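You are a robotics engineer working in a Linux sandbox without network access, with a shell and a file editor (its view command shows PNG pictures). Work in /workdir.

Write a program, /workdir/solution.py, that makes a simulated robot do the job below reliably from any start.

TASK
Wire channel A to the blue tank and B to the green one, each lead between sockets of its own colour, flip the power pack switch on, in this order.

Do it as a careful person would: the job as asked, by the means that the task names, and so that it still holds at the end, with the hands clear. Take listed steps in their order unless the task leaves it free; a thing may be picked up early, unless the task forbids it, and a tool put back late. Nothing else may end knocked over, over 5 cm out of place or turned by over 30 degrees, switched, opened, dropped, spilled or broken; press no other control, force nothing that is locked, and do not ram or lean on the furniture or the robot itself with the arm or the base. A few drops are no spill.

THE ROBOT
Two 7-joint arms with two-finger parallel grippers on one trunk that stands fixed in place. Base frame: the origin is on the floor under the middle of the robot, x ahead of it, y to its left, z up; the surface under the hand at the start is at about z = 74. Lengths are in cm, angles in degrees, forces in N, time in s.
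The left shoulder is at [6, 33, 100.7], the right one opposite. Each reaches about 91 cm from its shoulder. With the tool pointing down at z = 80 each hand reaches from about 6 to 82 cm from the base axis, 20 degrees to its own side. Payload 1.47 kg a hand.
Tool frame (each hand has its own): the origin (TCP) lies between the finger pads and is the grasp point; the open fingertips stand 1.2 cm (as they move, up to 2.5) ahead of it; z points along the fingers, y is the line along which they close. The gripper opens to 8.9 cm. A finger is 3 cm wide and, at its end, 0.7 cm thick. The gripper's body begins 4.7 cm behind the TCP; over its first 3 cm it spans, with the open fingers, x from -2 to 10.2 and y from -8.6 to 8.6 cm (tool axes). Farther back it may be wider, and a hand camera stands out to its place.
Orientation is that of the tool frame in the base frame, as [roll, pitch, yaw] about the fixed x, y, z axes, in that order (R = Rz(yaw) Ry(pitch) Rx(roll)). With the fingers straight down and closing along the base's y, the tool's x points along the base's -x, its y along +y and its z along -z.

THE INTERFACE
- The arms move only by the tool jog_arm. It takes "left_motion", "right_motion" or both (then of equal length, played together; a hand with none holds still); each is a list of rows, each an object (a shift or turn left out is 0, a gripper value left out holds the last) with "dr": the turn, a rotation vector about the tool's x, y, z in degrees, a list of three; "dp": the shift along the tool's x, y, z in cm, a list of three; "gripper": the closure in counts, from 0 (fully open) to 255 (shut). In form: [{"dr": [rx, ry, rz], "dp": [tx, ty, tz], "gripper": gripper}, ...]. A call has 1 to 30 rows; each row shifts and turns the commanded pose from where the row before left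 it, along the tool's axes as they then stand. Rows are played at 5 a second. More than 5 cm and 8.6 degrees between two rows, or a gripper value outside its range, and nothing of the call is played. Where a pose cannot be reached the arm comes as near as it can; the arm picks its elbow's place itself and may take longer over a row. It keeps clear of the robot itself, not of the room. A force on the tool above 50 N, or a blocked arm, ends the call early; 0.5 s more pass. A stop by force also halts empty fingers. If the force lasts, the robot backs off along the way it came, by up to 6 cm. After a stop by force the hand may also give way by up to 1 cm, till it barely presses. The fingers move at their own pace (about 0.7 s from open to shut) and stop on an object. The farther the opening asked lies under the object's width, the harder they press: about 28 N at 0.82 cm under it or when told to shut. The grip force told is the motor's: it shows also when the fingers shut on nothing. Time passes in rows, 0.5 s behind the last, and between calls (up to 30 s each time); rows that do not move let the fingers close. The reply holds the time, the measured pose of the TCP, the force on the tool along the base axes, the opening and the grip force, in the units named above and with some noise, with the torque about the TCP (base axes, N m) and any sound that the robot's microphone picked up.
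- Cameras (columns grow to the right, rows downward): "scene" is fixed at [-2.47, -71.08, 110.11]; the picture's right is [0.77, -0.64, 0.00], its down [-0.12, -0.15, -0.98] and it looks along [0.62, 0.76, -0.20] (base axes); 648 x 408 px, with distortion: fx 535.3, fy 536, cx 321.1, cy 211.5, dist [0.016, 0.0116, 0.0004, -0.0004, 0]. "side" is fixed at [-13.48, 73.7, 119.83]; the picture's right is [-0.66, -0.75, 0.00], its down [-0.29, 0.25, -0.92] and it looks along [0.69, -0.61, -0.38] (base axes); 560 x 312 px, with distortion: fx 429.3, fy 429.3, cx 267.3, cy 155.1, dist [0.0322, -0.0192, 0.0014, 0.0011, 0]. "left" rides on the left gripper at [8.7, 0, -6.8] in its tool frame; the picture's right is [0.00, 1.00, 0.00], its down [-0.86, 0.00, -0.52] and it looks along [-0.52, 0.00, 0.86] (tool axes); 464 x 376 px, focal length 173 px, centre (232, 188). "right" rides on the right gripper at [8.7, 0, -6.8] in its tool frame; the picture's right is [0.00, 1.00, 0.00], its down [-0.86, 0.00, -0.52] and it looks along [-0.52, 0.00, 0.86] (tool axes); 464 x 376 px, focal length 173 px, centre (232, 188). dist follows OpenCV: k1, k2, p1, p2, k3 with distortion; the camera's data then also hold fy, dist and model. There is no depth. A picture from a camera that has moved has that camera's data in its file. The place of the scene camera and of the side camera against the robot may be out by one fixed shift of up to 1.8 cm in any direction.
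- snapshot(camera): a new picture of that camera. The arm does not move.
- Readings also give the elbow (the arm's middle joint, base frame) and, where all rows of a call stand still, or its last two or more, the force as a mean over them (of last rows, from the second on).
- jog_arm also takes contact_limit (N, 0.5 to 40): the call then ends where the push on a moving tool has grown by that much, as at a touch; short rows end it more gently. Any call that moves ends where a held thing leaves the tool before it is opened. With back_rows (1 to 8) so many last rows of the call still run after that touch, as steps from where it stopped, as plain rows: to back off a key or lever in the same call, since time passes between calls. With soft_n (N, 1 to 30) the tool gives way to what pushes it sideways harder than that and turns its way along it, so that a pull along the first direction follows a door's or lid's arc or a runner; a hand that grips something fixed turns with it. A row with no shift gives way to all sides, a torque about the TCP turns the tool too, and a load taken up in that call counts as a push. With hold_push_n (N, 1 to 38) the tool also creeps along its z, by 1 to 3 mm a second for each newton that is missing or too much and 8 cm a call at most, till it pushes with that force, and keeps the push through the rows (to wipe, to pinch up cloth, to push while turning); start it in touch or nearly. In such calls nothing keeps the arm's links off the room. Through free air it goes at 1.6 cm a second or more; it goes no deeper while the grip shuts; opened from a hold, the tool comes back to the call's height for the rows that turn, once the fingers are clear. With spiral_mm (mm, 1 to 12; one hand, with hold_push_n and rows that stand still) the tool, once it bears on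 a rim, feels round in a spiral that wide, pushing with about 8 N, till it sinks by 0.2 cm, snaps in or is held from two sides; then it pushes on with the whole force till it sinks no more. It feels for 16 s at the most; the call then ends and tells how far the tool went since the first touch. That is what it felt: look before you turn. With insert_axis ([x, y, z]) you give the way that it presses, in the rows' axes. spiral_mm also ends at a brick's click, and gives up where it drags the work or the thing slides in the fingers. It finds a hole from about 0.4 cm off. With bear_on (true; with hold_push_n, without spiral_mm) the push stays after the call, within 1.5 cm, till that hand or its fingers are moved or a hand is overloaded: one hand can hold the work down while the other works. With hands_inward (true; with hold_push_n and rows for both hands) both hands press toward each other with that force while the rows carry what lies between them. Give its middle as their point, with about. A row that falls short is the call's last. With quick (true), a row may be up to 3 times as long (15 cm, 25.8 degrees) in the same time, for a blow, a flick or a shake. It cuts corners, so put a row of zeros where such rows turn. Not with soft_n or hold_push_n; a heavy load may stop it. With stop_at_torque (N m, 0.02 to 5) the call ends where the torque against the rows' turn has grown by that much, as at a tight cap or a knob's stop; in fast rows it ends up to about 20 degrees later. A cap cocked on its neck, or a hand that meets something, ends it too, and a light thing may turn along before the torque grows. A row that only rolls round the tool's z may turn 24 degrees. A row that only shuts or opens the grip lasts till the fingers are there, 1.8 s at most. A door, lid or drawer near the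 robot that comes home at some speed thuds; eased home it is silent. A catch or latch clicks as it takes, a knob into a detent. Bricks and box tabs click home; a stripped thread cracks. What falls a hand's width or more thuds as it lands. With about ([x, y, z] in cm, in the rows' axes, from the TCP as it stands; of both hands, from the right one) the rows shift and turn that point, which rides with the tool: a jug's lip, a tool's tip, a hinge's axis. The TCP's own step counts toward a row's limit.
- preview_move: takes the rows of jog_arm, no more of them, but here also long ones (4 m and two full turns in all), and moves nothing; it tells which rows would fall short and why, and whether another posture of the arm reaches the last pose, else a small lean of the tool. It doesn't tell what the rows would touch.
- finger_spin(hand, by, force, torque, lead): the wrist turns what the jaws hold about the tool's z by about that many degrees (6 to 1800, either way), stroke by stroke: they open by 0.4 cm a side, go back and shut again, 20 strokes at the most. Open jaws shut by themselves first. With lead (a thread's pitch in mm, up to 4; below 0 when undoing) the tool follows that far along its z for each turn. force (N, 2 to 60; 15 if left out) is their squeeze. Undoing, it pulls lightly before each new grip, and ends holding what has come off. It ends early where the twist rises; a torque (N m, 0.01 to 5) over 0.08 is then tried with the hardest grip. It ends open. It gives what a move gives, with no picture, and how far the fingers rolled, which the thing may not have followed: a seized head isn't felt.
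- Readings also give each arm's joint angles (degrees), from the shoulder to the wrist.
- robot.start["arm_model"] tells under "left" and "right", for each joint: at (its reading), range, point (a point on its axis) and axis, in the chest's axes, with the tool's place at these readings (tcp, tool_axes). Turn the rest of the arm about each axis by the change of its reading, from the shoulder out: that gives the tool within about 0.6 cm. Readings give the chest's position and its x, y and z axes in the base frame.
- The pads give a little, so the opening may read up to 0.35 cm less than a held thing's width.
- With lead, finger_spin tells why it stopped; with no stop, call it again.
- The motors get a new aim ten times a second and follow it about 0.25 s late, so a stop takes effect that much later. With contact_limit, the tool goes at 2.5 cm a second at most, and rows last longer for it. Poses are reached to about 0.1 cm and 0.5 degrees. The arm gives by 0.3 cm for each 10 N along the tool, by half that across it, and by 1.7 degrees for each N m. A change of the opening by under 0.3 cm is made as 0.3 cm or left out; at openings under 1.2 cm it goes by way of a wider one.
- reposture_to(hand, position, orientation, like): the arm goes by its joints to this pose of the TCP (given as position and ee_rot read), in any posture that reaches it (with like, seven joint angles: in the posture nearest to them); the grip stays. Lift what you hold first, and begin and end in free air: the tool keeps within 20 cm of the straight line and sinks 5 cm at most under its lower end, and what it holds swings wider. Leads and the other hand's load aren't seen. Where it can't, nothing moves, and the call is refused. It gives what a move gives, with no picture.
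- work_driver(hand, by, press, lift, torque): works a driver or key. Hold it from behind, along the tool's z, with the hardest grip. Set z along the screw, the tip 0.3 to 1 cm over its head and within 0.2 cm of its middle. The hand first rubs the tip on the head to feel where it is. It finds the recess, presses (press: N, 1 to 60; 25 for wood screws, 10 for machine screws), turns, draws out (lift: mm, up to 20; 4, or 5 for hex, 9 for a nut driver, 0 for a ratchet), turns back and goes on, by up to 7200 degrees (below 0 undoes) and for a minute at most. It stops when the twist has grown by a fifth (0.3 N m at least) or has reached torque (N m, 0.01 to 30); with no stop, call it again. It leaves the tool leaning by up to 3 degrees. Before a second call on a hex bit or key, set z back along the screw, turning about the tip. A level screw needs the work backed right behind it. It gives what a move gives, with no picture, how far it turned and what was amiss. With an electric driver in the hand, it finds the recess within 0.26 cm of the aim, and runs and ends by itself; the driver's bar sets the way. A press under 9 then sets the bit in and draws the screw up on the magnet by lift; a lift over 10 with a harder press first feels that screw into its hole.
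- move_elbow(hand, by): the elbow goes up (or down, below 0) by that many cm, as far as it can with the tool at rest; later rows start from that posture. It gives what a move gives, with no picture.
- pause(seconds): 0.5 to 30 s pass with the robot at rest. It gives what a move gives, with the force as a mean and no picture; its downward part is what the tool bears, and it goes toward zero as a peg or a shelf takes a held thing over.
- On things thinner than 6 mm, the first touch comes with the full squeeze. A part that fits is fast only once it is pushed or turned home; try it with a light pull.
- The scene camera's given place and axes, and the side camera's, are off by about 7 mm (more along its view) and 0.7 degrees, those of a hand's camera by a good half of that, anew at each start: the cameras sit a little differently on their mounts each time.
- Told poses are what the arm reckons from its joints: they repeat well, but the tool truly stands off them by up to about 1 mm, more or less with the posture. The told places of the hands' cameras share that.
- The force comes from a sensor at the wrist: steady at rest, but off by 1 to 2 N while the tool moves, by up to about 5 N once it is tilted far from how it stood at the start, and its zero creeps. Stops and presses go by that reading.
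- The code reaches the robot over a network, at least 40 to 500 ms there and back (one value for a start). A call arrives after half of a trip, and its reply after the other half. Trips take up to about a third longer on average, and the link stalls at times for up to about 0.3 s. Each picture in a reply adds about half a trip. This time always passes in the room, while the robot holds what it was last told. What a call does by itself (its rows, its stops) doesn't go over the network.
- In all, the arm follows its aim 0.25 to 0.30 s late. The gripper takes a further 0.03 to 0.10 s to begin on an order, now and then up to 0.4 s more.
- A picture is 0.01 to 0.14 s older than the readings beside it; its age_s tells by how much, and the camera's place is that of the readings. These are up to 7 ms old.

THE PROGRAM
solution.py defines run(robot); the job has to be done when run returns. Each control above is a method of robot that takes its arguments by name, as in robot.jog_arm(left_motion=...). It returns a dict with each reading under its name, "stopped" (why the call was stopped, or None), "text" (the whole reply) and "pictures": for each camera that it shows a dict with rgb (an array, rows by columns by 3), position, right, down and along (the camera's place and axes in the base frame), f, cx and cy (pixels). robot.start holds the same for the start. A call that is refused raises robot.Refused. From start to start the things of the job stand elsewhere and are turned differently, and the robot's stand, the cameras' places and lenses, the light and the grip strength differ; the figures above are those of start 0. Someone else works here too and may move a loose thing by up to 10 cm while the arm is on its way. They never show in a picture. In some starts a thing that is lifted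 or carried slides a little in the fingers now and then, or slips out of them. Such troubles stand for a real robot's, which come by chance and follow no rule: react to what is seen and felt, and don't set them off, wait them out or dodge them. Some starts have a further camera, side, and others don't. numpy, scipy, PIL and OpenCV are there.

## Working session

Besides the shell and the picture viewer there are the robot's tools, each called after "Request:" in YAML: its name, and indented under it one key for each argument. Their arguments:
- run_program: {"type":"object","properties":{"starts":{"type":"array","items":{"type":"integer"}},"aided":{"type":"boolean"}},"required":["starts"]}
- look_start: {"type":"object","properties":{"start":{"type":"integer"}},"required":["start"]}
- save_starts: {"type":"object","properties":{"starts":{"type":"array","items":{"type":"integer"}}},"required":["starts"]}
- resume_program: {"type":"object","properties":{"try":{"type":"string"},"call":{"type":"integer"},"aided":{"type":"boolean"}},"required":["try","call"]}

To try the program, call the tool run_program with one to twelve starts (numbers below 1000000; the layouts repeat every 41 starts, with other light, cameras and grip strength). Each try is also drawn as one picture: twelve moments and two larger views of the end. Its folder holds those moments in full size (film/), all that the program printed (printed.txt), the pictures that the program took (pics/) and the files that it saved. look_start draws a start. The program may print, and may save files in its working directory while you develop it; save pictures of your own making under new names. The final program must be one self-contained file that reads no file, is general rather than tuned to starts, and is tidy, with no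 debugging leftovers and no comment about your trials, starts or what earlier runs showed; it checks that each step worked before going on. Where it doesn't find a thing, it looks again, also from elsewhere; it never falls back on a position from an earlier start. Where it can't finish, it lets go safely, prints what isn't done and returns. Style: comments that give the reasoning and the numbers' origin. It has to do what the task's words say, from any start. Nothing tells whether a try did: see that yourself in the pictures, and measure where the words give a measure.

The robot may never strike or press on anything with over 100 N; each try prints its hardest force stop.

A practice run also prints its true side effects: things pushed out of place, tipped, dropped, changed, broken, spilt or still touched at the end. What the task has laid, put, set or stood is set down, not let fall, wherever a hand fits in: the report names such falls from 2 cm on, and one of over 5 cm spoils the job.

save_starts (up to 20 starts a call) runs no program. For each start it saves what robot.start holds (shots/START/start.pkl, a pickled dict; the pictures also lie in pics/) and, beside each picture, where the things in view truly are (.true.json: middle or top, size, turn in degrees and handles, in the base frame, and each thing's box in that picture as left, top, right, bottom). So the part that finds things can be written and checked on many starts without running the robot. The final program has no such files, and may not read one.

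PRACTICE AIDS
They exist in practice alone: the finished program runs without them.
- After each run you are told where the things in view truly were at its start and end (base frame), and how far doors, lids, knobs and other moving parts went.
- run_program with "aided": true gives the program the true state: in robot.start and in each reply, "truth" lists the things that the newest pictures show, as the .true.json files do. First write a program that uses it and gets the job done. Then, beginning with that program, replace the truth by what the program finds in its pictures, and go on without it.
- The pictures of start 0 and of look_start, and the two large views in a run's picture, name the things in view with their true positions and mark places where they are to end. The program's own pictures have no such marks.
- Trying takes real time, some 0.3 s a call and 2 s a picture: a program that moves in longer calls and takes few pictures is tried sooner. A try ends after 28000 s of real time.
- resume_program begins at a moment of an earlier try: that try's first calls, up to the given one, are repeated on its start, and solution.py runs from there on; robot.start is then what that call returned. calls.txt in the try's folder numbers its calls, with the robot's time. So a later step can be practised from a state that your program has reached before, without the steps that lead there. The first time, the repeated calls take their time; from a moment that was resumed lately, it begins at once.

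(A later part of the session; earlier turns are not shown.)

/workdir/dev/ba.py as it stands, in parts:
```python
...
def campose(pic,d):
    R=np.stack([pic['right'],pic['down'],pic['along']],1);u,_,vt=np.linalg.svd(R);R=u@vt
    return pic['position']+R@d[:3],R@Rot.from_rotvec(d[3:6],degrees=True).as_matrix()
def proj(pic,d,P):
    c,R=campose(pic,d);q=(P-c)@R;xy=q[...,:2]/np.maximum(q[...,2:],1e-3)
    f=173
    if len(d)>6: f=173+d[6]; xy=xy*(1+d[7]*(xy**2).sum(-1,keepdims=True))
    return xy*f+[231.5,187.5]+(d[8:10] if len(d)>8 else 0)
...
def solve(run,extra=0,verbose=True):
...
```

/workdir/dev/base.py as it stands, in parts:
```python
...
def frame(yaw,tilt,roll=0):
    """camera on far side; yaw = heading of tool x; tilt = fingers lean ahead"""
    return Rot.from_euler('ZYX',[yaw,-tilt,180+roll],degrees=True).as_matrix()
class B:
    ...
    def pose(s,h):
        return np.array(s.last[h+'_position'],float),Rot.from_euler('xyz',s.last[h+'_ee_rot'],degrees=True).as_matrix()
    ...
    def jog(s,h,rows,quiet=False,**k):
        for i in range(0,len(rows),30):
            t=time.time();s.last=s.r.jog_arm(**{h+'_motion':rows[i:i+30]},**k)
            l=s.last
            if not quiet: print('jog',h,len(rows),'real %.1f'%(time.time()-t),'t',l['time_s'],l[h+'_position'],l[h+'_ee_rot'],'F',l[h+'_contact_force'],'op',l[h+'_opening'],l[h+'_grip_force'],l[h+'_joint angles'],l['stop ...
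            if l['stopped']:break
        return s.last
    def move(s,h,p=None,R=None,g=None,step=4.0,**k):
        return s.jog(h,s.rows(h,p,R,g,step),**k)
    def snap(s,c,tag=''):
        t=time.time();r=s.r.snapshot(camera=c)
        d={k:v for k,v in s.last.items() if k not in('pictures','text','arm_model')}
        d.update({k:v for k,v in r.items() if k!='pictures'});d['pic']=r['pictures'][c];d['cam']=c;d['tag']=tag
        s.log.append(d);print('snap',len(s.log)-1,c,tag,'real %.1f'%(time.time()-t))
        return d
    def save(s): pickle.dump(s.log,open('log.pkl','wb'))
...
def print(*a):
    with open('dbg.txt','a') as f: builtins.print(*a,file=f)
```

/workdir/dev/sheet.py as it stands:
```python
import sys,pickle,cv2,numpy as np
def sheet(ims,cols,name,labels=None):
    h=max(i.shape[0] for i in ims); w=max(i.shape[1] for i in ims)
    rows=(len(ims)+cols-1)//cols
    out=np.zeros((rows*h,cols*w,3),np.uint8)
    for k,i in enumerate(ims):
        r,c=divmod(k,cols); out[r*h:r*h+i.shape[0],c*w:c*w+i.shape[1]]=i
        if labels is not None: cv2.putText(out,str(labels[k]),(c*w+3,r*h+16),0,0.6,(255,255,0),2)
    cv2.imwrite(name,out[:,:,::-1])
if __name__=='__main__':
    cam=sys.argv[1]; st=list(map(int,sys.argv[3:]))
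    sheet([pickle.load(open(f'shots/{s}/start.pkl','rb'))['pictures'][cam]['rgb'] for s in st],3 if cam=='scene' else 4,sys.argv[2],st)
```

```bash
cd /workdir; grep -hv ^snap runs/00[56]*/dbg.txt | cut -c1-200
```

```text
0 [ 0.14  0.02 -0.05] [-179.9, -9.8, 11.6] F [-0.29  0.06 -0.2 ] M [-0.01 -0.02  0.01] [] None
1 [ 0.27  0.   -0.03] [180.0, -9.8, 11.6] F [-0.17  0.14  0.  ] M [-0.03  0.02  0.01] [] None
     [('black plug', [45.5, 30.5, 78.8], 36.0), ('blue blotting tank', [55.8, 26.5, 79.3], -78.0)]
2 [ 0.42  0.01 -0.06] [180.0, -9.8, 11.6] F [-0.43 -0.11 -0.1 ] M [-0.01 -0.04  0.02] [] None
3 [ 0.59  0.04 -0.04] [-179.9, -9.8, 11.6] F [-0.25  0.26 -0.2 ] M [-0.05 -0.01  0.01] [] None
4 [ 0.73  0.03 -0.04] [-179.9, -9.8, 11.6] F [-0.2   0.04 -0.2 ] M [-0.02 -0.01  0.02] [] None
5 [ 0.86  0.   -0.02] [180.0, -9.8, 11.5] F [-0.35 -1.15  0.2 ] M [-0.05  0.05 -0.03] [] None
     [('black plug', [46.1, 30.6, 78.8], 43.0), ('blue blotting tank', [55.8, 26.5, 79.3], -78.0)]
6 [ 0.96 -0.02 -0.01] [180.0, -9.8, 11.6] F [-1.44 -1.02  0.8 ] M [-0.06  0.02 -0.03] [] None
7 [ 1.07 -0.01 -0.02] [-179.9, -9.6, 11.5] F [-4.8  -0.92  2.3 ] M [-0.02  0.   -0.01] [] None
8 [ 1.12 -0.01 -0.01] [-179.9, -9.6, 11.5] F [-6.19 -0.73  2.6 ] M [-0.04 -0.02 -0.01] [] None
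9 [ 1.34 -0.02  0.  ] [-179.9, -9.6, 11.5] F [-5.56 -0.66  2.5 ] M [-0.07  0.07 -0.02] [] None
     [('black plug', [46.5, 30.6, 78.8], 22.0), ('blue blotting tank', [55.8, 26.5, 79.3], -78.0)]
10 [ 1.45 -0.03 -0.03] [-179.9, -9.7, 11.6] F [-5.61 -0.44  4.  ] M [-0.03  0.03  0.  ] [] None
11 [ 1.61 -0.02  0.01] [-179.9, -9.5, 11.5] F [-7.24 -0.4   3.3 ] M [-0.1   0.03 -0.02] [] None
12 [ 1.66 -0.02  0.  ] [-179.9, -9.6, 11.5] F [-9.71 -0.49  6.3 ] M [-0.04  0.02  0.  ] [] None
13 [ 1.67 -0.02  0.  ] [-179.9, -9.6, 11.5] F [-10.79  -0.26   6.5 ] M [-0.06  0.01  0.  ] [] None
     [('black plug', [46.9, 30.7, 78.8], 17.0), ('blue blotting tank', [55.8, 26.5, 79.3], -78.0)]
14 [ 1.74 -0.    0.  ] [-179.8, -9.4, 11.5] F [-13.77  -0.34   7.6 ] M [-0.06  0.02  0.  ] [] None
15 [ 1.82 -0.01  0.  ] [-179.8, -9.3, 11.4] F [-15.95  -0.49   8.8 ] M [-0.04  0.06  0.  ] [] None
16 [ 1.87 -0.01 -0.01] [-179.8, -9.3, 11.5] F [-17.96   0.65  10.  ] M [-0.01  0.04  0.04] [] None
17 [ 2.08 -0.01  0.01] [-179.8, -9.3, 11.4] F [-15.73  -0.44   8.4 ] M [-0.05  0.01  0.01] [] None
     [('black plug', [47.3, 30.8, 78.8], 10.0), ('blue blotting tank', [55.8, 26.5, 79.3], -78.0)]
18 [ 2.25 -0.02 -0.02] [-179.8, -9.3, 11.6] F [-15.96   0.43   9.1 ] M [0.01 0.04 0.05] ['heard: snap'] snap
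19 [ 2.28 -0.01 -0.03] [-179.8, -9.1, 11.4] F [-20.44  -0.46  11.3 ] M [-0.02  0.06  0.06] [] None
20 [ 2.29 -0.03 -0.05] [-179.7, -9.0, 11.5] F [-21.29   0.84  11.3 ] M [-0.04  0.08  0.06] [] None
21 [ 2.3  -0.02 -0.07] [-179.7, -8.7, 11.5] F [-23.78   0.66  13.3 ] M [-0.03  0.19  0.09] [] None
     [('black plug', [47.4, 30.8, 78.8], -90.0), ('blue blotting tank', [55.8, 26.5, 79.3], -78.0)]
0 [ 0.14  0.03 -0.05] [179.9, -10.0, 8.8] F [ 0.18  0.48 -0.3 ] M [-0.09  0.03  0.  ] [] None
1 [ 0.27  0.02 -0.04] [179.9, -10.0, 8.8] F [-0.15  0.33 -0.4 ] M [-0.05 -0.02  0.01] [] None
     [('black plug', [52.6, 6.6, 78.7], -44.0), ('power pack', [65.6, 1.4, 78.6], -81.0)]
2 [ 0.41  0.04 -0.07] [179.9, -10.0, 8.8] F [-0.05  0.31 -0.3 ] M [-0.06 -0.    0.  ] [] None
3 [ 0.57  0.06 -0.06] [179.9, -10.0, 8.8] F [-0.38  0.16 -0.4 ] M [-0.05 -0.05  0.01] [] None
4 [0.74 0.02 0.02] [179.9, -10.1, 8.8] F [-1.85  1.1   1.7 ] M [ 0.02 -0.02  0.05] [] None
5 [0.87 0.03 0.07] [179.9, -10.0, 8.8] F [-0.86  0.34  0.8 ] M [-0.03  0.02  0.02] [] None
     [('black plug', [53.1, 6.7, 78.8], -68.0), ('power pack', [65.6, 1.4, 78.6], -81.0)]
6 [0.95 0.02 0.05] [179.9, -10.0, 8.8] F [-3.38  1.04  2.6 ] M [-0.01 -0.01  0.05] [] None
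7 [1.02 0.03 0.05] [179.9, -10.0, 8.8] F [-4.75  1.36  3.3 ] M [-0.02  0.03  0.05] [] None
8 [1.04 0.04 0.05] [180.0, -9.9, 8.7] F [-6.03  1.56  3.7 ] M [0.   0.03 0.07] [] None
9 [1.22 0.03 0.05] [179.9, -9.9, 8.7] F [-5.7  1.1  3.4] M [-0.02 -0.01  0.04] [] None
     [('black plug', [53.5, 6.8, 78.8], -51.0), ('power pack', [65.6, 1.4, 78.6], -81.0)]
10 [1.44 0.03 0.07] [179.9, -9.9, 8.7] F [-5.55  0.78  3.2 ] M [ 0.01 -0.01  0.05] [] None
11 [1.53 0.04 0.04] [179.9, -9.9, 8.7] F [-7.36  1.47  4.3 ] M [0.01 0.05 0.06] [] None
12 [1.55 0.04 0.05] [180.0, -9.8, 8.7] F [-8.83  1.8   4.6 ] M [0.02 0.02 0.08] [] None
13 [1.61 0.02 0.07] [-180.0, -9.7, 8.7] F [-11.05   2.46   5.4 ] M [0.02 0.07 0.09] [] None
     [('black plug', [53.9, 6.8, 78.8], -38.0), ('power pack', [65.6, 1.4, 78.6], -81.0)]
14 [1.66 0.01 0.08] [-179.9, -9.7, 8.8] F [-13.17   3.81   6.6 ] M [0.05 0.05 0.14] [] None
15 [1.72 0.   0.07] [-179.8, -9.6, 8.7] F [-15.62   4.3    7.9 ] M [0.07 0.09 0.16] [] None
16 [1.78 0.02 0.06] [-179.7, -9.5, 8.7] F [-18.26   4.92   8.9 ] M [0.04 0.05 0.17] [] None
17 [1.78 0.02 0.07] [-179.7, -9.4, 8.6] F [-19.06   4.94   9.5 ] M [0.07 0.09 0.17] [] None
     [('black plug', [54.0, 6.8, 78.8], -36.0), ('power pack', [65.6, 1.4, 78.6], -81.0)]
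18 [2.11 0.04 0.07] [-179.8, -9.5, 8.6] F [-16.37   4.01   7.9 ] M [0.05 0.11 0.13] ['heard: snap'] snap
19 [2.23 0.02 0.06] [-179.7, -9.5, 8.6] F [-18.95   5.03   9.5 ] M [0.05 0.08 0.17] [] None
20 [2.24 0.02 0.05] [-179.6, -9.3, 8.5] F [-21.29   5.6   10.2 ] M [0.08 0.16 0.19] [] None
21 [2.25 0.01 0.05] [-179.5, -9.2, 8.6] F [-23.35   7.24  11.3 ] M [0.08 0.2  0.19] [] None
     [('black plug', [54.4, 6.9, 78.8], -47.0), ('power pack', [65.6, 1.4, 78.6], -81.0)]
```

```bash
cd /workdir; cat > dev/e5.py <<'E'
def unit(a): a=np.radians(a);return np.array([np.cos(a),np.sin(a),0])
def run(robot):
    b=B(robot);h='left'
    p0,R0=b.pose(h)
    if p0[2]<78:
        a=-121;n=unit(a);l=unit(a+90);M=np.array([n,l,[0,0,1]])
        b.move(h,p0+[0,0,1.5],R0)
        for i in range(22):
            b.jog(h,[{'dp':list(map(float,R0.T@n*(0.5 if i<6 else 1.2)))}],quiet=True,contact_limit=15);L=b.last
            print(i,M@(b.pose(h)[0]-p0),'F',M@L[h+'_contact_force'],L['stopped'],[(t['centre'],t.get('yaw')) for t in b.snap('side')['truth'] if ('blue' in t['name'] or 'black' in t['name']) and t['centre'][1]>12] if i%2 else '')
        b.move(h,p0+[-8,0,5],frame(0,20));b.snap(h);b.save()
        return
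    a=12 if p0[1]>20 else 9;n=unit(a);l=unit(a+90);M=np.array([n,l,[0,0,1]]);F=np.zeros(3)
    for i in range(26):
        b.jog(h,[{'dp':list(map(float,R0.T@(n*(0.15 if i>1 else 0.5)+0.02*F[1]*l+[0,0,0.02*F[2]])))}],quiet=True);L=b.last;F=M@L[h+'_contact_force']
        print(i,M@(b.pose(h)[0]-p0),L[h+'_ee_rot'],'F',F,L.get('heard'),[(t['centre'],t['yaw']) for t in b.snap('side')['truth'] if 'blue' in t['name']] if i%2 else '')
E
cat dev/base.py dev/e5.py > solution.py
```

```text
(no output)
```

Request:
resume_program:
  try: "runs/004_start17"
  call: 19
  aided: true

```text
start 17: the program ran to its end; ended at 51 s after 39 calls; force stops 0; side effects: bl black lead0 b is still touched; picture: runs/007_start17/film.png
truly, at the start (base frame, cm): red lead middle [28.6, 22.9, 74.2]; red plug middle [28.7, 7.0, 74.6], turned 101.0 degrees; red plug middle [33.6, 7.8, 74.6], turned 103.0 degrees; black lead middle [47.2, 27.8, 74.2]; black plug middle [36.7, 15.9, 74.6], turned 61.0 degrees; black plug middle [40.9, 13.2, 74.6], turned 55.0 degrees; black lead middle [39.0, -17.4, 74.3]; black plug middle [29.6, -4.9, 74.6], turned 97.0 degrees; black plug middle [33.9, -2.2, 74.6], turned 116.0 degrees; red lead middle [35.3, -19.3, 74.4]; red plug middle [40.9, -4.8, 74.6], turned -121.0 degrees; red plug middle [45.4, -6.9, 74.6], turned -114.0 degrees; power pack switch middle [59.0, 0.4, 83.4], turned to -12.0 degrees (shut -12.0, open 12.0); blue blotting tank middle [55.8, 26.5, 79.3], turned -78.0 degrees; green blotting tank middle [58.6, -24.3, 79.3], turned -107.0 degrees; power pack middle [65.6, 1.4, 78.6], turned -81.0 degrees
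truly, at the end (base frame, cm): red lead middle [28.6, 22.9, 74.2]; red plug middle [28.7, 7.0, 74.6], turned 101.0 degrees; red plug middle [33.6, 7.8, 74.6], turned 103.0 degrees; black lead middle [45.5, 31.6, 74.9]; black plug middle [36.8, 16.2, 74.6], turned 62.0 degrees; black plug middle [48.7, 31.7, 78.8], turned 120.0 degrees; black lead middle [39.0, -17.4, 74.3]; black plug middle [29.6, -4.9, 74.6], turned 97.0 degrees; black plug middle [33.9, -2.2, 74.6], turned 116.0 degrees; red lead middle [35.3, -19.3, 74.4]; red plug middle [40.9, -4.8, 74.6], turned -121.0 degrees; red plug middle [45.4, -6.9, 74.6], turned -114.0 degrees; power pack switch middle [59.0, 0.4, 83.4], turned to -12.0 degrees (shut -12.0, open 12.0); blue blotting tank middle [57.0, 26.9, 79.3], turned -82.0 degrees; green blotting tank middle [58.6, -24.3, 79.3], turned -107.0 degrees; power pack middle [65.6, 1.4, 78.6], turned -81.0 degrees
truly, parts that move: power pack switch turns from -12 (shut) to 12 (open) degrees: -12 at the start, -12 to -12 on the way, -12 at the end
```

Request:
resume_program:
  try: "runs/004_start17"
  call: 11
  aided: true

```text
start 17: the program ran to its end; ended at 44 s after 36 calls; force stops 0; side effects: bl black lead0 b is still touched; picture: runs/008_start17/film.png
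truly, at the start (base frame, cm): red lead middle [28.6, 22.9, 74.2]; red plug middle [28.7, 7.0, 74.6], turned 101.0 degrees; red plug middle [33.6, 7.8, 74.6], turned 103.0 degrees; black lead middle [47.2, 27.8, 74.2]; black plug middle [36.7, 15.9, 74.6], turned 61.0 degrees; black plug middle [40.9, 13.2, 74.6], turned 55.0 degrees; black lead middle [39.0, -17.4, 74.3]; black plug middle [29.6, -4.9, 74.6], turned 97.0 degrees; black plug middle [33.9, -2.2, 74.6], turned 116.0 degrees; red lead middle [35.3, -19.3, 74.4]; red plug middle [40.9, -4.8, 74.6], turned -121.0 degrees; red plug middle [45.4, -6.9, 74.6], turned -114.0 degrees; power pack switch middle [59.0, 0.4, 83.4], turned to -12.0 degrees (shut -12.0, open 12.0); blue blotting tank middle [55.8, 26.5, 79.3], turned -78.0 degrees; green blotting tank middle [58.6, -24.3, 79.3], turned -107.0 degrees; power pack middle [65.6, 1.4, 78.6], turned -81.0 degrees
truly, at the end (base frame, cm): red lead middle [28.6, 22.9, 74.2]; red plug middle [28.7, 7.0, 74.6], turned 101.0 degrees; red plug middle [33.6, 7.8, 74.6], turned 103.0 degrees; black lead middle [42.0, 25.6, 74.9]; black plug middle [34.9, 14.1, 79.8], turned 179.0 degrees; black lead middle [39.0, -17.4, 74.3]; black plug middle [29.6, -4.9, 74.6], turned 97.0 degrees; black plug middle [33.9, -2.2, 74.6], turned 116.0 degrees; red lead middle [35.3, -19.3, 74.4]; red plug middle [40.9, -4.8, 74.6], turned -121.0 degrees; red plug middle [45.4, -6.9, 74.6], turned -114.0 degrees; power pack switch middle [59.0, 0.4, 83.4], turned to -12.0 degrees (shut -12.0, open 12.0); blue blotting tank middle [55.8, 26.5, 79.3], turned -78.0 degrees; green blotting tank middle [58.6, -24.3, 79.3], turned -107.0 degrees; power pack middle [65.6,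 1.4, 78.6], turned -81.0 degrees
truly, parts that move: power pack switch turns from -12 (shut) to 12 (open) degrees: -12 at the start, -12 to -12 on the way, -12 at the end
```

```bash
cd /workdir; grep -hv ^snap runs/00[78]*/dbg.txt | cut -c1-200
```

```text
0 [ 0.53  0.07 -0.04] [180.0, -9.8, 11.7] F [-0.29  0.06 -0.1 ] None 
1 [ 0.95 -0.02 -0.01] [180.0, -9.8, 11.6] F [-1.68 -0.67  1.  ] None [([55.8, 26.5, 79.3], -78.0)]
2 [ 1.02 -0.02 -0.04] [-179.9, -9.7, 11.6] F [-3.52 -0.68  1.4 ] None 
3 [ 1.1  -0.01 -0.03] [-179.9, -9.6, 11.5] F [-5.05 -0.66  1.9 ] None [([55.8, 26.5, 79.3], -78.0)]
4 [ 1.12 -0.01 -0.01] [-179.9, -9.4, 11.5] F [-5.64 -0.54  0.9 ] None 
5 [ 1.29 -0.01  0.02] [-179.9, -9.4, 11.5] F [-5.76 -1.13  0.6 ] None [([55.8, 26.5, 79.3], -78.0)]
6 [ 1.46 -0.04  0.  ] [-179.8, -9.6, 11.6] F [-5.73 -0.52  0.7 ] None 
7 [ 1.58 -0.02  0.  ] [-179.8, -9.6, 11.6] F [-6.29  0.21  0.6 ] None [([55.8, 26.5, 79.3], -78.0)]
8 [ 1.61 -0.01  0.  ] [-179.8, -9.6, 11.5] F [-8.13 -0.73  1.5 ] None 
9 [ 1.66 -0.04 -0.01] [-179.7, -9.5, 11.6] F [-10.2    0.12   2.9 ] None [([55.8, 26.5, 79.3], -78.0)]
10 [ 1.71 -0.04  0.01] [-179.7, -9.3, 11.6] F [-11.77  -0.05   2.2 ] None 
11 [ 1.77 -0.03  0.03] [-179.7, -9.1, 11.5] F [-14.35   0.29   3.4 ] None [([55.8, 26.5, 79.3], -78.0)]
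12 [ 1.91 -0.03  0.03] [-179.6, -8.9, 11.5] F [-14.93   0.     2.3 ] None 
13 [2.01 0.03 0.05] [-179.6, -8.9, 11.5] F [-16.13   0.57   3.  ] None [([55.9, 26.5, 79.3], -78.0)]
14 [2.13 0.06 0.06] [-179.5, -8.8, 11.6] F [-15.21   1.09   1.4 ] None 
15 [2.28 0.09 0.02] [-179.5, -8.8, 11.6] F [-14.36   1.21   1.2 ] None [([56.0, 26.6, 79.3], -79.0)]
16 [2.41 0.14 0.03] [-179.5, -8.7, 11.5] F [-14.7    1.08   1.3 ] None 
17 [2.54 0.19 0.03] [-179.6, -8.8, 11.5] F [-14.62   0.96   0.9 ] None [([56.1, 26.6, 79.3], -79.0)]
18 [2.73 0.27 0.02] [-179.5, -8.7, 11.4] F [-13.42   2.75  -1.4 ] None 
19 [2.89 0.4  0.03] [-179.5, -8.8, 11.3] F [-11.27   3.72  -3.3 ] None [([56.4, 26.8, 79.3], -81.0)]
20 [3.22 0.44 0.02] [-179.5, -8.9, 11.2] F [-10.49   3.56  -0.7 ] None 
21 [3.24 0.45 0.02] [-179.5, -8.9, 11.1] F [-11.49   2.24  -1.6 ] None [([56.6, 26.8, 79.3], -81.0)]
22 [ 3.48  0.48 -0.04] [-179.5, -8.8, 11.0] F [-11.23   2.49  -0.9 ] None 
23 [ 3.48  0.48 -0.04] [-179.5, -8.8, 11.0] F [-13.27   2.     0.8 ] None [([56.8, 26.8, 79.3], -81.0)]
24 [ 3.77  0.53 -0.05] [-179.5, -8.8, 10.8] F [-11.41   2.12  -0.8 ] None 
25 [ 3.77  0.53 -0.05] [-179.5, -8.8, 10.8] F [-13.29   2.42   0.7 ] None [([57.0, 26.9, 79.3], -82.0)]
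jog left 1 real 1.4 t 15.2 [41.43, 14.13, 78.35] [-179.9, -9.9, -121.4] F [0.2, -0.1, -0.6] op 1.2 27.8 [36.9, 8.5, -11.8, 141.6, 21.7, 33.0, -114.7] None []
0 [0.6  0.1  1.48] F [ 0.14 -0.03 -0.3 ] None 
1 [1.04 0.06 1.47] F [-0.24  0.21 -0.1 ] None [([47.0, 27.3, 74.5], None), ([36.7, 15.9, 74.6], 54.0), ([40.4, 12.4, 76.1], -101.0), ([55.8, 26.5, 79.3], -78.0)]
2 [1.55 0.08 1.44] F [-0.17 -0.1  -0.4 ] None 
3 [2.04 0.   1.49] F [-0.36  0.02 -0.5 ] None [([46.7, 26.8, 74.5], None), ([36.7, 15.9, 74.6], 67.0), ([55.8, 26.5, 79.3], -78.0)]
4 [2.55 0.01 1.47] F [-0.14  0.03 -0.4 ] None 
5 [3.06 0.01 1.46] F [-0.14  0.03 -0.4 ] None [([46.4, 26.3, 74.5], None), ([36.7, 15.9, 74.6], 76.0), ([55.8, 26.5, 79.3], -78.0)]
6 [4.27 0.04 1.47] F [-0.29  0.29 -0.4 ] None 
7 [ 5.42 -0.05  1.45] F [-0.15 -0.33 -0.4 ] None [([45.5, 25.5, 74.5], None), ([36.8, 16.1, 74.6], 72.0), ([55.8, 26.5, 79.3], -78.0)]
8 [ 6.64 -0.    1.45] F [-0.39 -0.12 -0.7 ] None 
9 [7.8  0.02 1.45] F [-0.14  0.03 -0.4 ] None [([44.5, 24.9, 74.5], None), ([37.0, 17.3, 74.6], 88.0), ([55.8, 26.5, 79.3], -78.0)]
10 [9.03 0.02 1.46] F [-0.62 -0.14 -0.7 ] None 
11 [10.17  0.03  1.43] F [-2.01 -0.16 -0.7 ] None [([43.3, 25.1, 74.6], None), ([37.0, 20.0, 74.6], 112.0), ([55.8, 26.5, 79.3], -78.0)]
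12 [11.45  0.03  1.41] F [-1.1  -0.31 -0.6 ] None 
13 [12.58 -0.03  1.5 ] F [-2.32 -0.22 -0.6 ] None [([43.1, 24.6, 74.7], None), ([36.8, 23.5, 74.6], 119.0), ([55.8, 26.5, 79.3], -78.0)]
14 [13.81 -0.05  1.45] F [-1.2  -0.14 -0.4 ] None 
15 [15.01 -0.01  1.45] F [-1.2  -0.14 -0.4 ] None [([43.0, 23.7, 74.7], None), ([36.4, 27.2, 74.6], 116.0), ([55.8, 26.5, 79.3], -78.0)]
16 [16.24 -0.03  1.45] F [-0.89 -0.07 -0.5 ] None 
17 [17.41 -0.    1.43] F [-0.98 -0.12 -0.4 ] None [([42.7, 22.7, 74.7], None), ([36.1, 31.7, 74.6], 94.0), ([55.8, 26.5, 79.3], -78.0)]
18 [18.68  0.03  1.43] F [-0.94  0.02 -0.5 ] None 
19 [19.82 -0.06  1.45] F [-1.25 -0.05 -0.2 ] None [([42.5, 21.4, 74.7], None), ([37.2, 37.9, 74.6], 87.0), ([55.8, 26.5, 79.3], -78.0)]
20 [21.02 -0.01  1.47] F [-0.67 -0.05 -0.6 ] None 
21 [22.15 -0.01  1.41] F [-0.7  -0.19 -0.4 ] None [([42.4, 19.7, 74.6], None), ([41.7, 43.2, 74.6], 61.0), ([55.8, 26.5, 79.3], -78.0)]
jog left 16 real 10.7 t 44.1 [33.44, 14.13, 81.87] [179.9, -20.0, 0.0] F [0.0, 0.5, 0.0] op 1.2 28.4 [24.2, -16.8, 11.8, 167.5, -33.4, 14.8, 67.2] None []
```

```bash
cd /workdir; ls runs/008_start17/film; python3 -c "
import pickle,cv2,sys
sys.path.insert(0,'dev')
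from sheet import sheet
L=pickle.load(open('runs/008_start17/log.pkl','rb'))
z=lambda im,x,y,w,h,s:cv2.resize(im[y:y+h,x:x+w],None,fx=s,fy=s,interpolation=cv2.INTER_CUBIC)
s=pickle.load(open('shots/17/start.pkl','rb'))['pictures']['side']['rgb']
sheet([z(s,50,200,200,112,3)]+[z(L[i]['pic']['rgb'],50,200,200,112,3) for i in (2,4,6,8,10)],3,'view/a.png')
"; python3 dev/sheet.py left view/b.png 12 13 14 15 16 17 18 19
```

```text
00_0s.png
01_8s.png
02_8s.png
03_13s.png
04_19s.png
05_24s.png
06_24s.png
07_30s.png
08_37s.png
09_44s.png
10_44s.png
11_44s.png
```

View /workdir/view/a.png

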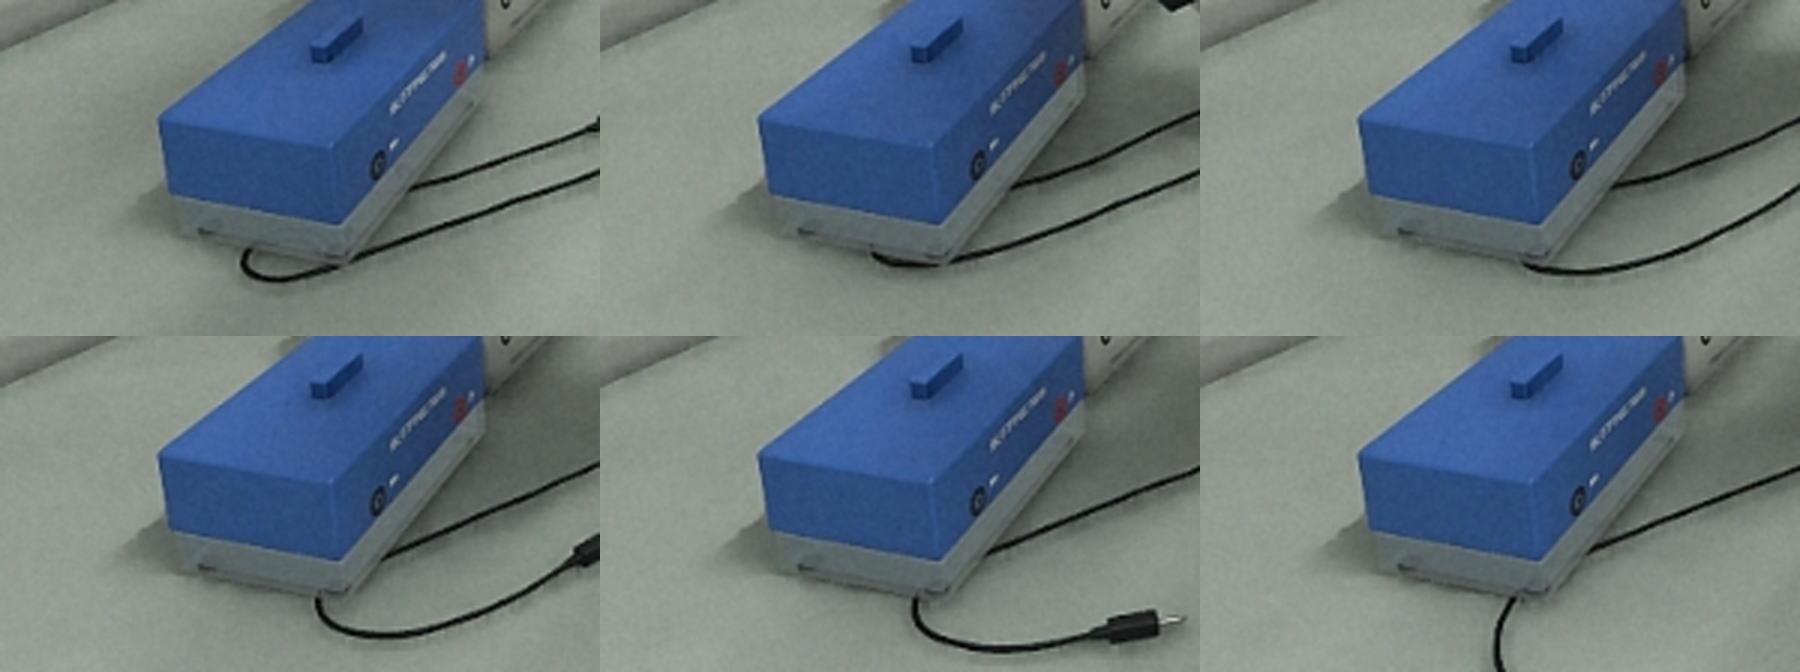

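View /workdir/view/b.png

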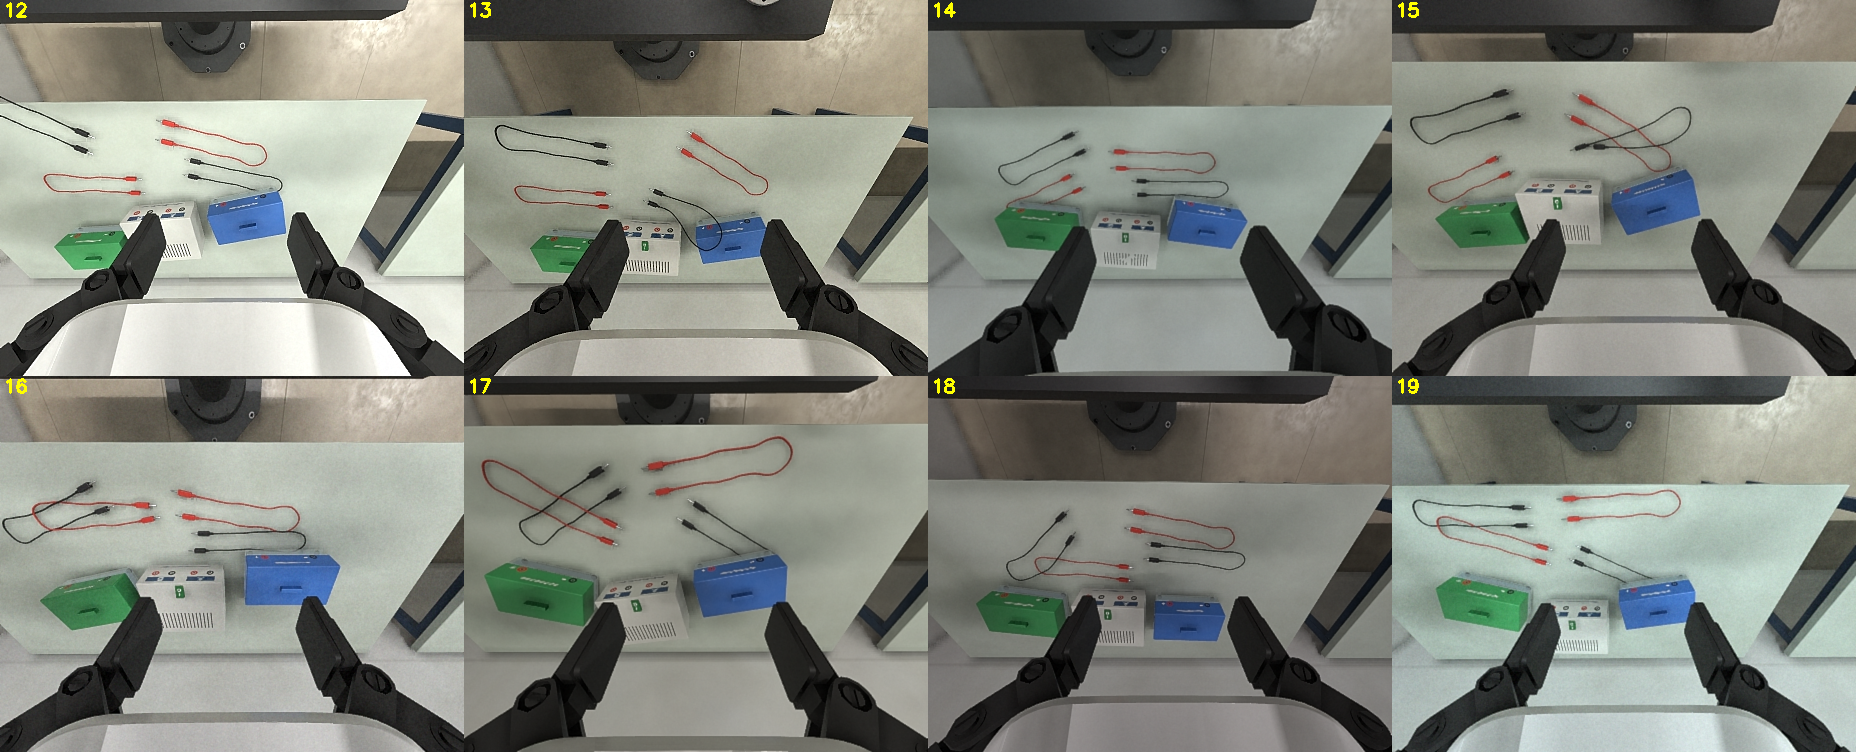

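```bash
cd /workdir; cat > dev/m2.py <<'E'
from ba import *
from sheet import sheet
import glob
C=[]
for run in sorted(glob.glob('runs/003_start*')):
    L,o=solve(run,0,False)
    for h in('left','right'):
        X=[x for x in L if x['cam']==h and x['tag'] in('open','tank')]
        ps=[];Rs=[]
        for x in X:
            Rt=Rot.from_euler('xyz',x[h+'_ee_rot'],degrees=True).as_matrix();c,R=campose(x['pic'],np.zeros(6))
            ps.append(Rt.T@(c-x[h+'_position']));Rs.append(Rt.T@R)
        ps=np.array(ps);Rm=Rot.from_matrix(Rs).mean()
        print(h,ps.mean(0),ps.std(0),Rm.as_euler('xyz',degrees=True),(Rm.inv()*Rot.from_matrix(Rs)).as_rotvec(degrees=True).std(0))
        if run.endswith('t1'): print(ps[::3])
        R=Rm.as_matrix()
        C.append(dict(pic=dict(position=ps.mean(0),right=R[:,0],down=R[:,1],along=R[:,2],rgb=np.percentile([x['pic']['rgb'] for x in X],80,axis=0).astype(np.uint8)),d=o[h][0],h=h,ims=[x['pic']['rgb'] for x in X]))
pickle.dump(C,open('dev/cams.pkl','wb'))
ims=[]
for c in (C[0],C[2]):
    s=4;im=cv2.resize((255*(c['pic']['rgb']/255.)**0.5).astype(np.uint8),None,fx=s,fy=s,interpolation=cv2.INTER_CUBIC)
    for a,b in [([1.5,-4.44,1.2],[1.5,-4.44,-2.7]),([-1.5,-4.44,1.2],[-1.5,-4.44,-2.7]),([-1.5,-4.44,1.2],[1.5,-4.44,1.2]),([1.5,-4.44,1.2],[1.5,-5.14,1.2])]:
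        u=(proj(c['pic'],c['d'],np.array([a,b]))+0.5)*s-0.5
        cv2.line(im,tuple(map(int,u[0].round())),tuple(map(int,u[1].round())),(255,255,0),1)
    ims.append(im[200*s:,:200*s])
sheet(ims,2,'view/a.png')
E
python3 dev/m2.py
```

```text
left [ 8.557 -0.006 -6.613] [0.025 0.033 0.022] [-31.123   0.008  89.899] [0.062 0.067 0.057]
[[ 8.56  -0.028 -6.66 ]
 [ 8.596  0.036 -6.614]
 [ 8.529 -0.056 -6.619]
 [ 8.533  0.024 -6.623]
 [ 8.541  0.01  -6.643]
 [ 8.571 -0.001 -6.61 ]]
right [ 8.605  0.086 -6.939] [0.044 0.041 0.022] [-31.161  -0.002  89.898] [0.044 0.068 0.066]
[[ 8.602  0.049 -6.935]
 [ 8.737  0.2   -6.948]
 [ 8.572  0.129 -6.92 ]
 [ 8.61   0.075 -6.929]
 [ 8.565  0.06  -6.977]
 [ 8.594  0.106 -6.952]]
left [ 8.653 -0.019 -6.747] [0.043 0.032 0.037] [-31.146   0.002  90.041] [0.046 0.063 0.07 ]
right [ 8.602  0.081 -6.924] [0.047 0.033 0.025] [-31.168   0.007  90.011] [0.029 0.059 0.07 ]
left [ 8.665 -0.007 -6.762] [0.018 0.034 0.022] [-31.134   0.001  90.081] [0.06  0.077 0.042]
right [ 8.606  0.075 -6.935] [0.03  0.036 0.031] [-31.122   0.028  90.011] [0.065 0.036 0.063]
```

View /workdir/view/a.png

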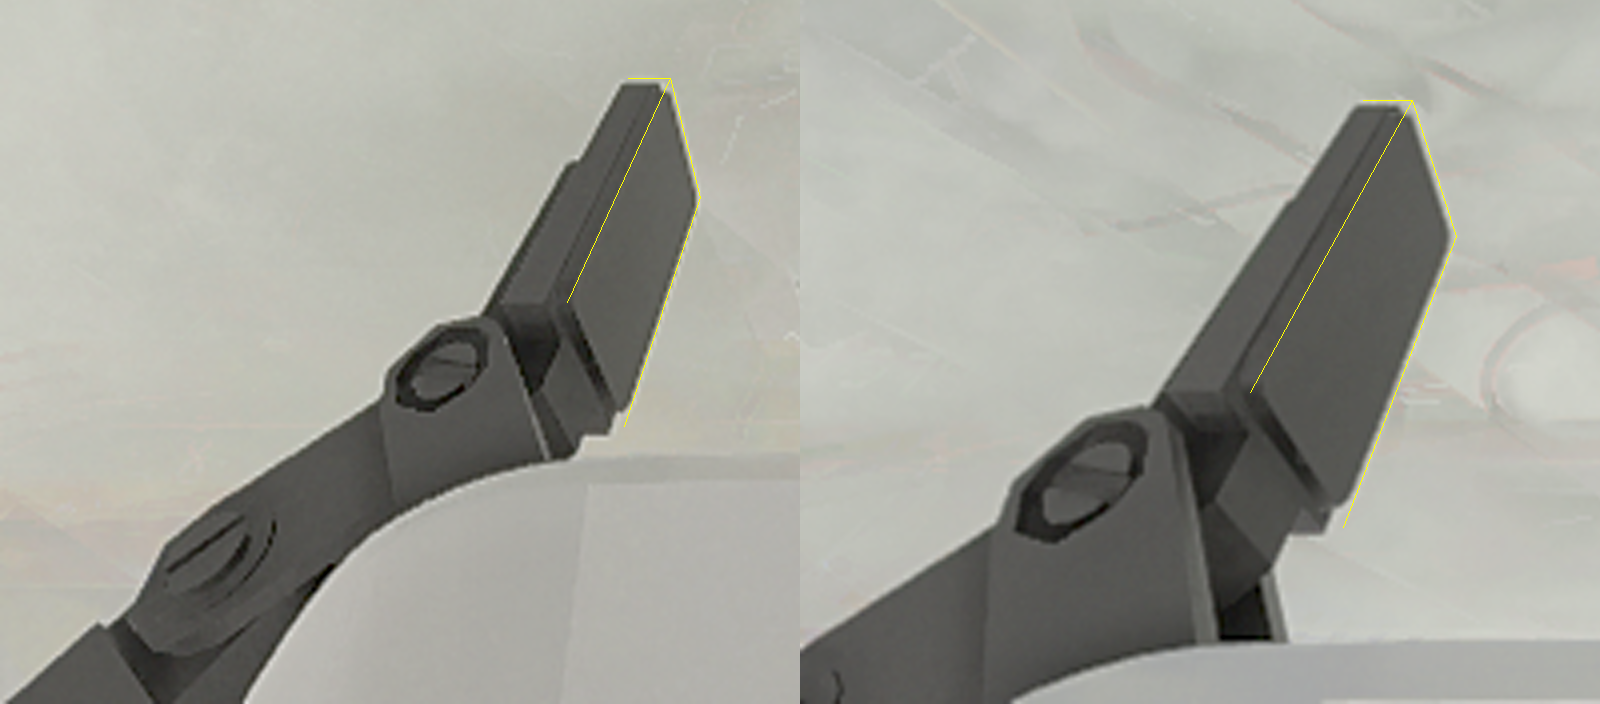

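```bash
cd /workdir; cat > dev/m3.py <<'E'
from ba import *
from sheet import sheet
from scipy.ndimage import map_coordinates
C=pickle.load(open('dev/cams.pkl','rb'))
def back(c,uv,x):
    p,R=campose(c['pic'],c['d']);r=R@np.array([(uv[0]-231.5)/173,(uv[1]-187.5)/173,1]);return p+r*(x-p[0])/r[0]
px=lambda x,y:((x+.5)/4-.5,200+(y+.5)/4-.5)
for x in(0.5,0.8,1.1): print(x,back(C[0],px(260,485),x),back(C[0],px(370,407),x),back(C[2],px(30,632),x),back(C[2],px(185,537),x))
for x in(1.2,1.5): print(x,back(C[0],px(392,366),x),back(C[0],px(435,329),x),back(C[2],px(218,472),x),back(C[2],px(280,420),x))
for x in(1.2,1.5,1.8): print(x,back(C[0],px(760,455),x),back(C[2],px(760,641),x))
E
python3 dev/m3.py
```

```text
0.5 [ 0.5   -7.382 -4.147] [ 0.5   -6.725 -3.373] [ 0.5   -7.512 -4.102] [ 0.5   -6.797 -3.46 ]
0.8 [ 0.8  -7.14 -4.26] [ 0.8   -6.505 -3.513] [ 0.8   -7.223 -4.179] [ 0.8   -6.535 -3.561]
1.1 [ 1.1   -6.898 -4.374] [ 1.1   -6.285 -3.652] [ 1.1   -6.934 -4.256] [ 1.1   -6.273 -3.662]
1.2 [ 1.2   -6.254 -3.27 ] [ 1.2   -6.021 -2.847] [ 1.2   -6.322 -3.227] [ 1.2   -6.105 -2.802]
1.5 [ 1.5   -6.033 -3.426] [ 1.5   -5.809 -3.018] [ 1.5   -6.054 -3.348] [ 1.5   -5.847 -2.941]
1.2 [ 1.2   -1.904 -4.163] [ 1.2   -1.228 -4.338]
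1.5 [ 1.5   -1.843 -4.286] [ 1.5   -1.174 -4.412]
1.8 [ 1.8   -1.781 -4.408] [ 1.8   -1.12  -4.487]
```

```bash
cd /workdir; cat > dev/m4.py <<'E'
from ba import *
from scipy.ndimage import map_coordinates
import time
C=pickle.load(open('dev/cams.pkl','rb'))
E0=np.array([[(1.45,-5.14,0.2),(1.45,-5.14,0.95)],[(1.45,-5.02,1.15),(1.45,-4.72,1.15)],[(1.1,-4.47,1.15),(-1.1,-4.47,1.15)],[(-1.45,-4.47,0.8),(-1.45,-4.47,-2.0)],[(1.1,-6.9,-4.3),(1.1,-6.3,-3.67)]])
N=[6,3,12,16,12]
def pts(E):
    P=np.concatenate([np.linspace(a,b,n) for (a,b),n in zip(E,N)]);T=np.concatenate([[b-a]*n for (a,b),n in zip(E,N)])
    return np.r_[P,P*[1,-1,1]],np.r_[T,-T*[1,-1,1]]
def pn(pic,d,E):
    P,T=pts(E);u=proj(pic,d,P);t=proj(pic,d,P+0.01*T)-u;t/=np.linalg.norm(t,axis=1)[:,None]
    return u,np.c_[t[:,1],-t[:,0]]
def edges(rgb,u,n):
    g=rgb.astype(np.float32).mean(2);s=np.arange(-4,4.01,0.25);q=u[:,None]+s[None,:,None]*n[:,None]
    pr=map_coordinates(cv2.GaussianBlur(g,(0,0),0.7),[q[...,1],q[...,0]],order=3,mode='nearest')
    dg=np.gradient(pr,axis=1);pk=dg.max(1);w=np.clip(dg-0.5*pk[:,None],0,None)
    off=(w*s).sum(1)/(w.sum(1)+1e-9)
    ok=(pk>2)&(u[:,0]>4)&(u[:,0]<459)&(u[:,1]<371)
    return u+off[:,None]*n,ok
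def fit(pic,rgb,d,E,rs=0.3):
    d=np.r_[d,0]
    for it in range(3):
        u,n=pn(pic,d[:6],E);e,ok=edges(rgb,u,n)
        r=least_squares(lambda d:np.r_[(((pn(pic,d[:6],E)[0]-e)*n).sum(1)+d[6])[ok]/0.2,d[3:6]/rs,d[6]/0.1],d,loss='soft_l1');d=r.x
    return d,np.median(abs(r.fun))*0.2
E=E0.copy();D=np.array([c['d'] for c in C]);D0=D.copy()
for it in range(3):
    obs=[]
    for c,d in zip(C,D):
        u,n=pn(c['pic'],d,E);es=[edges(im,u,n) for im in c['ims']]
        obs.append((np.median([e for e,o in es],0),n,np.mean([o for e,o in es],0)>0.7))
    def res(x):
        E=x[:E0.size].reshape(E0.shape);D=x[E0.size:].reshape(-1,6)
        return np.concatenate([((pn(c['pic'],d,E)[0]-e)*n).sum(1)[ok]/0.2 for c,d,(e,n,ok) in zip(C,D,obs)]+[((D-D0)/[.07,.07,.07,.06,.06,.06]).ravel(),(E-E0).ravel()/0.1])
    r=least_squares(res,np.r_[E.ravel(),D.ravel()],loss='soft_l1');E=r.x[:E0.size].reshape(E0.shape);D=r.x[E0.size:].reshape(-1,6)
print(E.round(3).tolist());print(D-D0,np.median(abs(r.fun))*.2)
for c,d in zip(C,D):
    F=np.array([fit(c['pic'],im,np.r_[d[:3],0,0,0],E)[0] for im in c['ims'][:8]]);print(F.mean(0)-np.r_[d,0],F.std(0))
E
python3 dev/m4.py
```

```text
[[[1.499, -5.211, 0.201], [1.513, -5.194, 0.95]], [[1.455, -5.02, 1.118], [1.454, -4.72, 1.118]], [[1.1, -4.492, 1.142], [-1.1, -4.492, 1.133]], [[-1.38, -4.432, 0.799], [-1.412, -4.446, -2.001]], [[1.05, -6.969, -4.244], [1.018, -6.372, -3.613]]]
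[[-0.     0.017 -0.003  0.017 -0.037  0.011]
 [-0.01   0.009  0.084  0.142 -0.002 -0.014]
 [ 0.011  0.015 -0.03  -0.006 -0.007 -0.03 ]
 [-0.013  0.033 -0.054  0.018  0.04   0.077]
 [-0.017 -0.055  0.111 -0.064  0.037  0.134]
 [ 0.007  0.015 -0.024 -0.075 -0.007 -0.065]] 0.052060735417853776
[ 0.05   0.018  0.002  0.13  -0.172  0.124  0.094] [0.03  0.028 0.01  0.185 0.112 0.096 0.061]
[ 0.016 -0.01  -0.009 -0.075 -0.049  0.049  0.001] [0.062 0.042 0.009 0.318 0.216 0.147 0.035]
[-0.008  0.001  0.008  0.027  0.026 -0.025  0.108] [0.012 0.01  0.006 0.078 0.043 0.031 0.036]
[-0.004  0.009 -0.007  0.042  0.004 -0.018  0.013] [0.018 0.015 0.008 0.094 0.065 0.044 0.035]
[ 0.009 -0.005  0.024 -0.008 -0.04   0.026  0.195] [0.011 0.008 0.006 0.062 0.049 0.025 0.032]
[-0.007 -0.018 -0.025 -0.164  0.027 -0.021 -0.141] [0.028 0.032 0.018 0.258 0.117 0.062 0.057]
```

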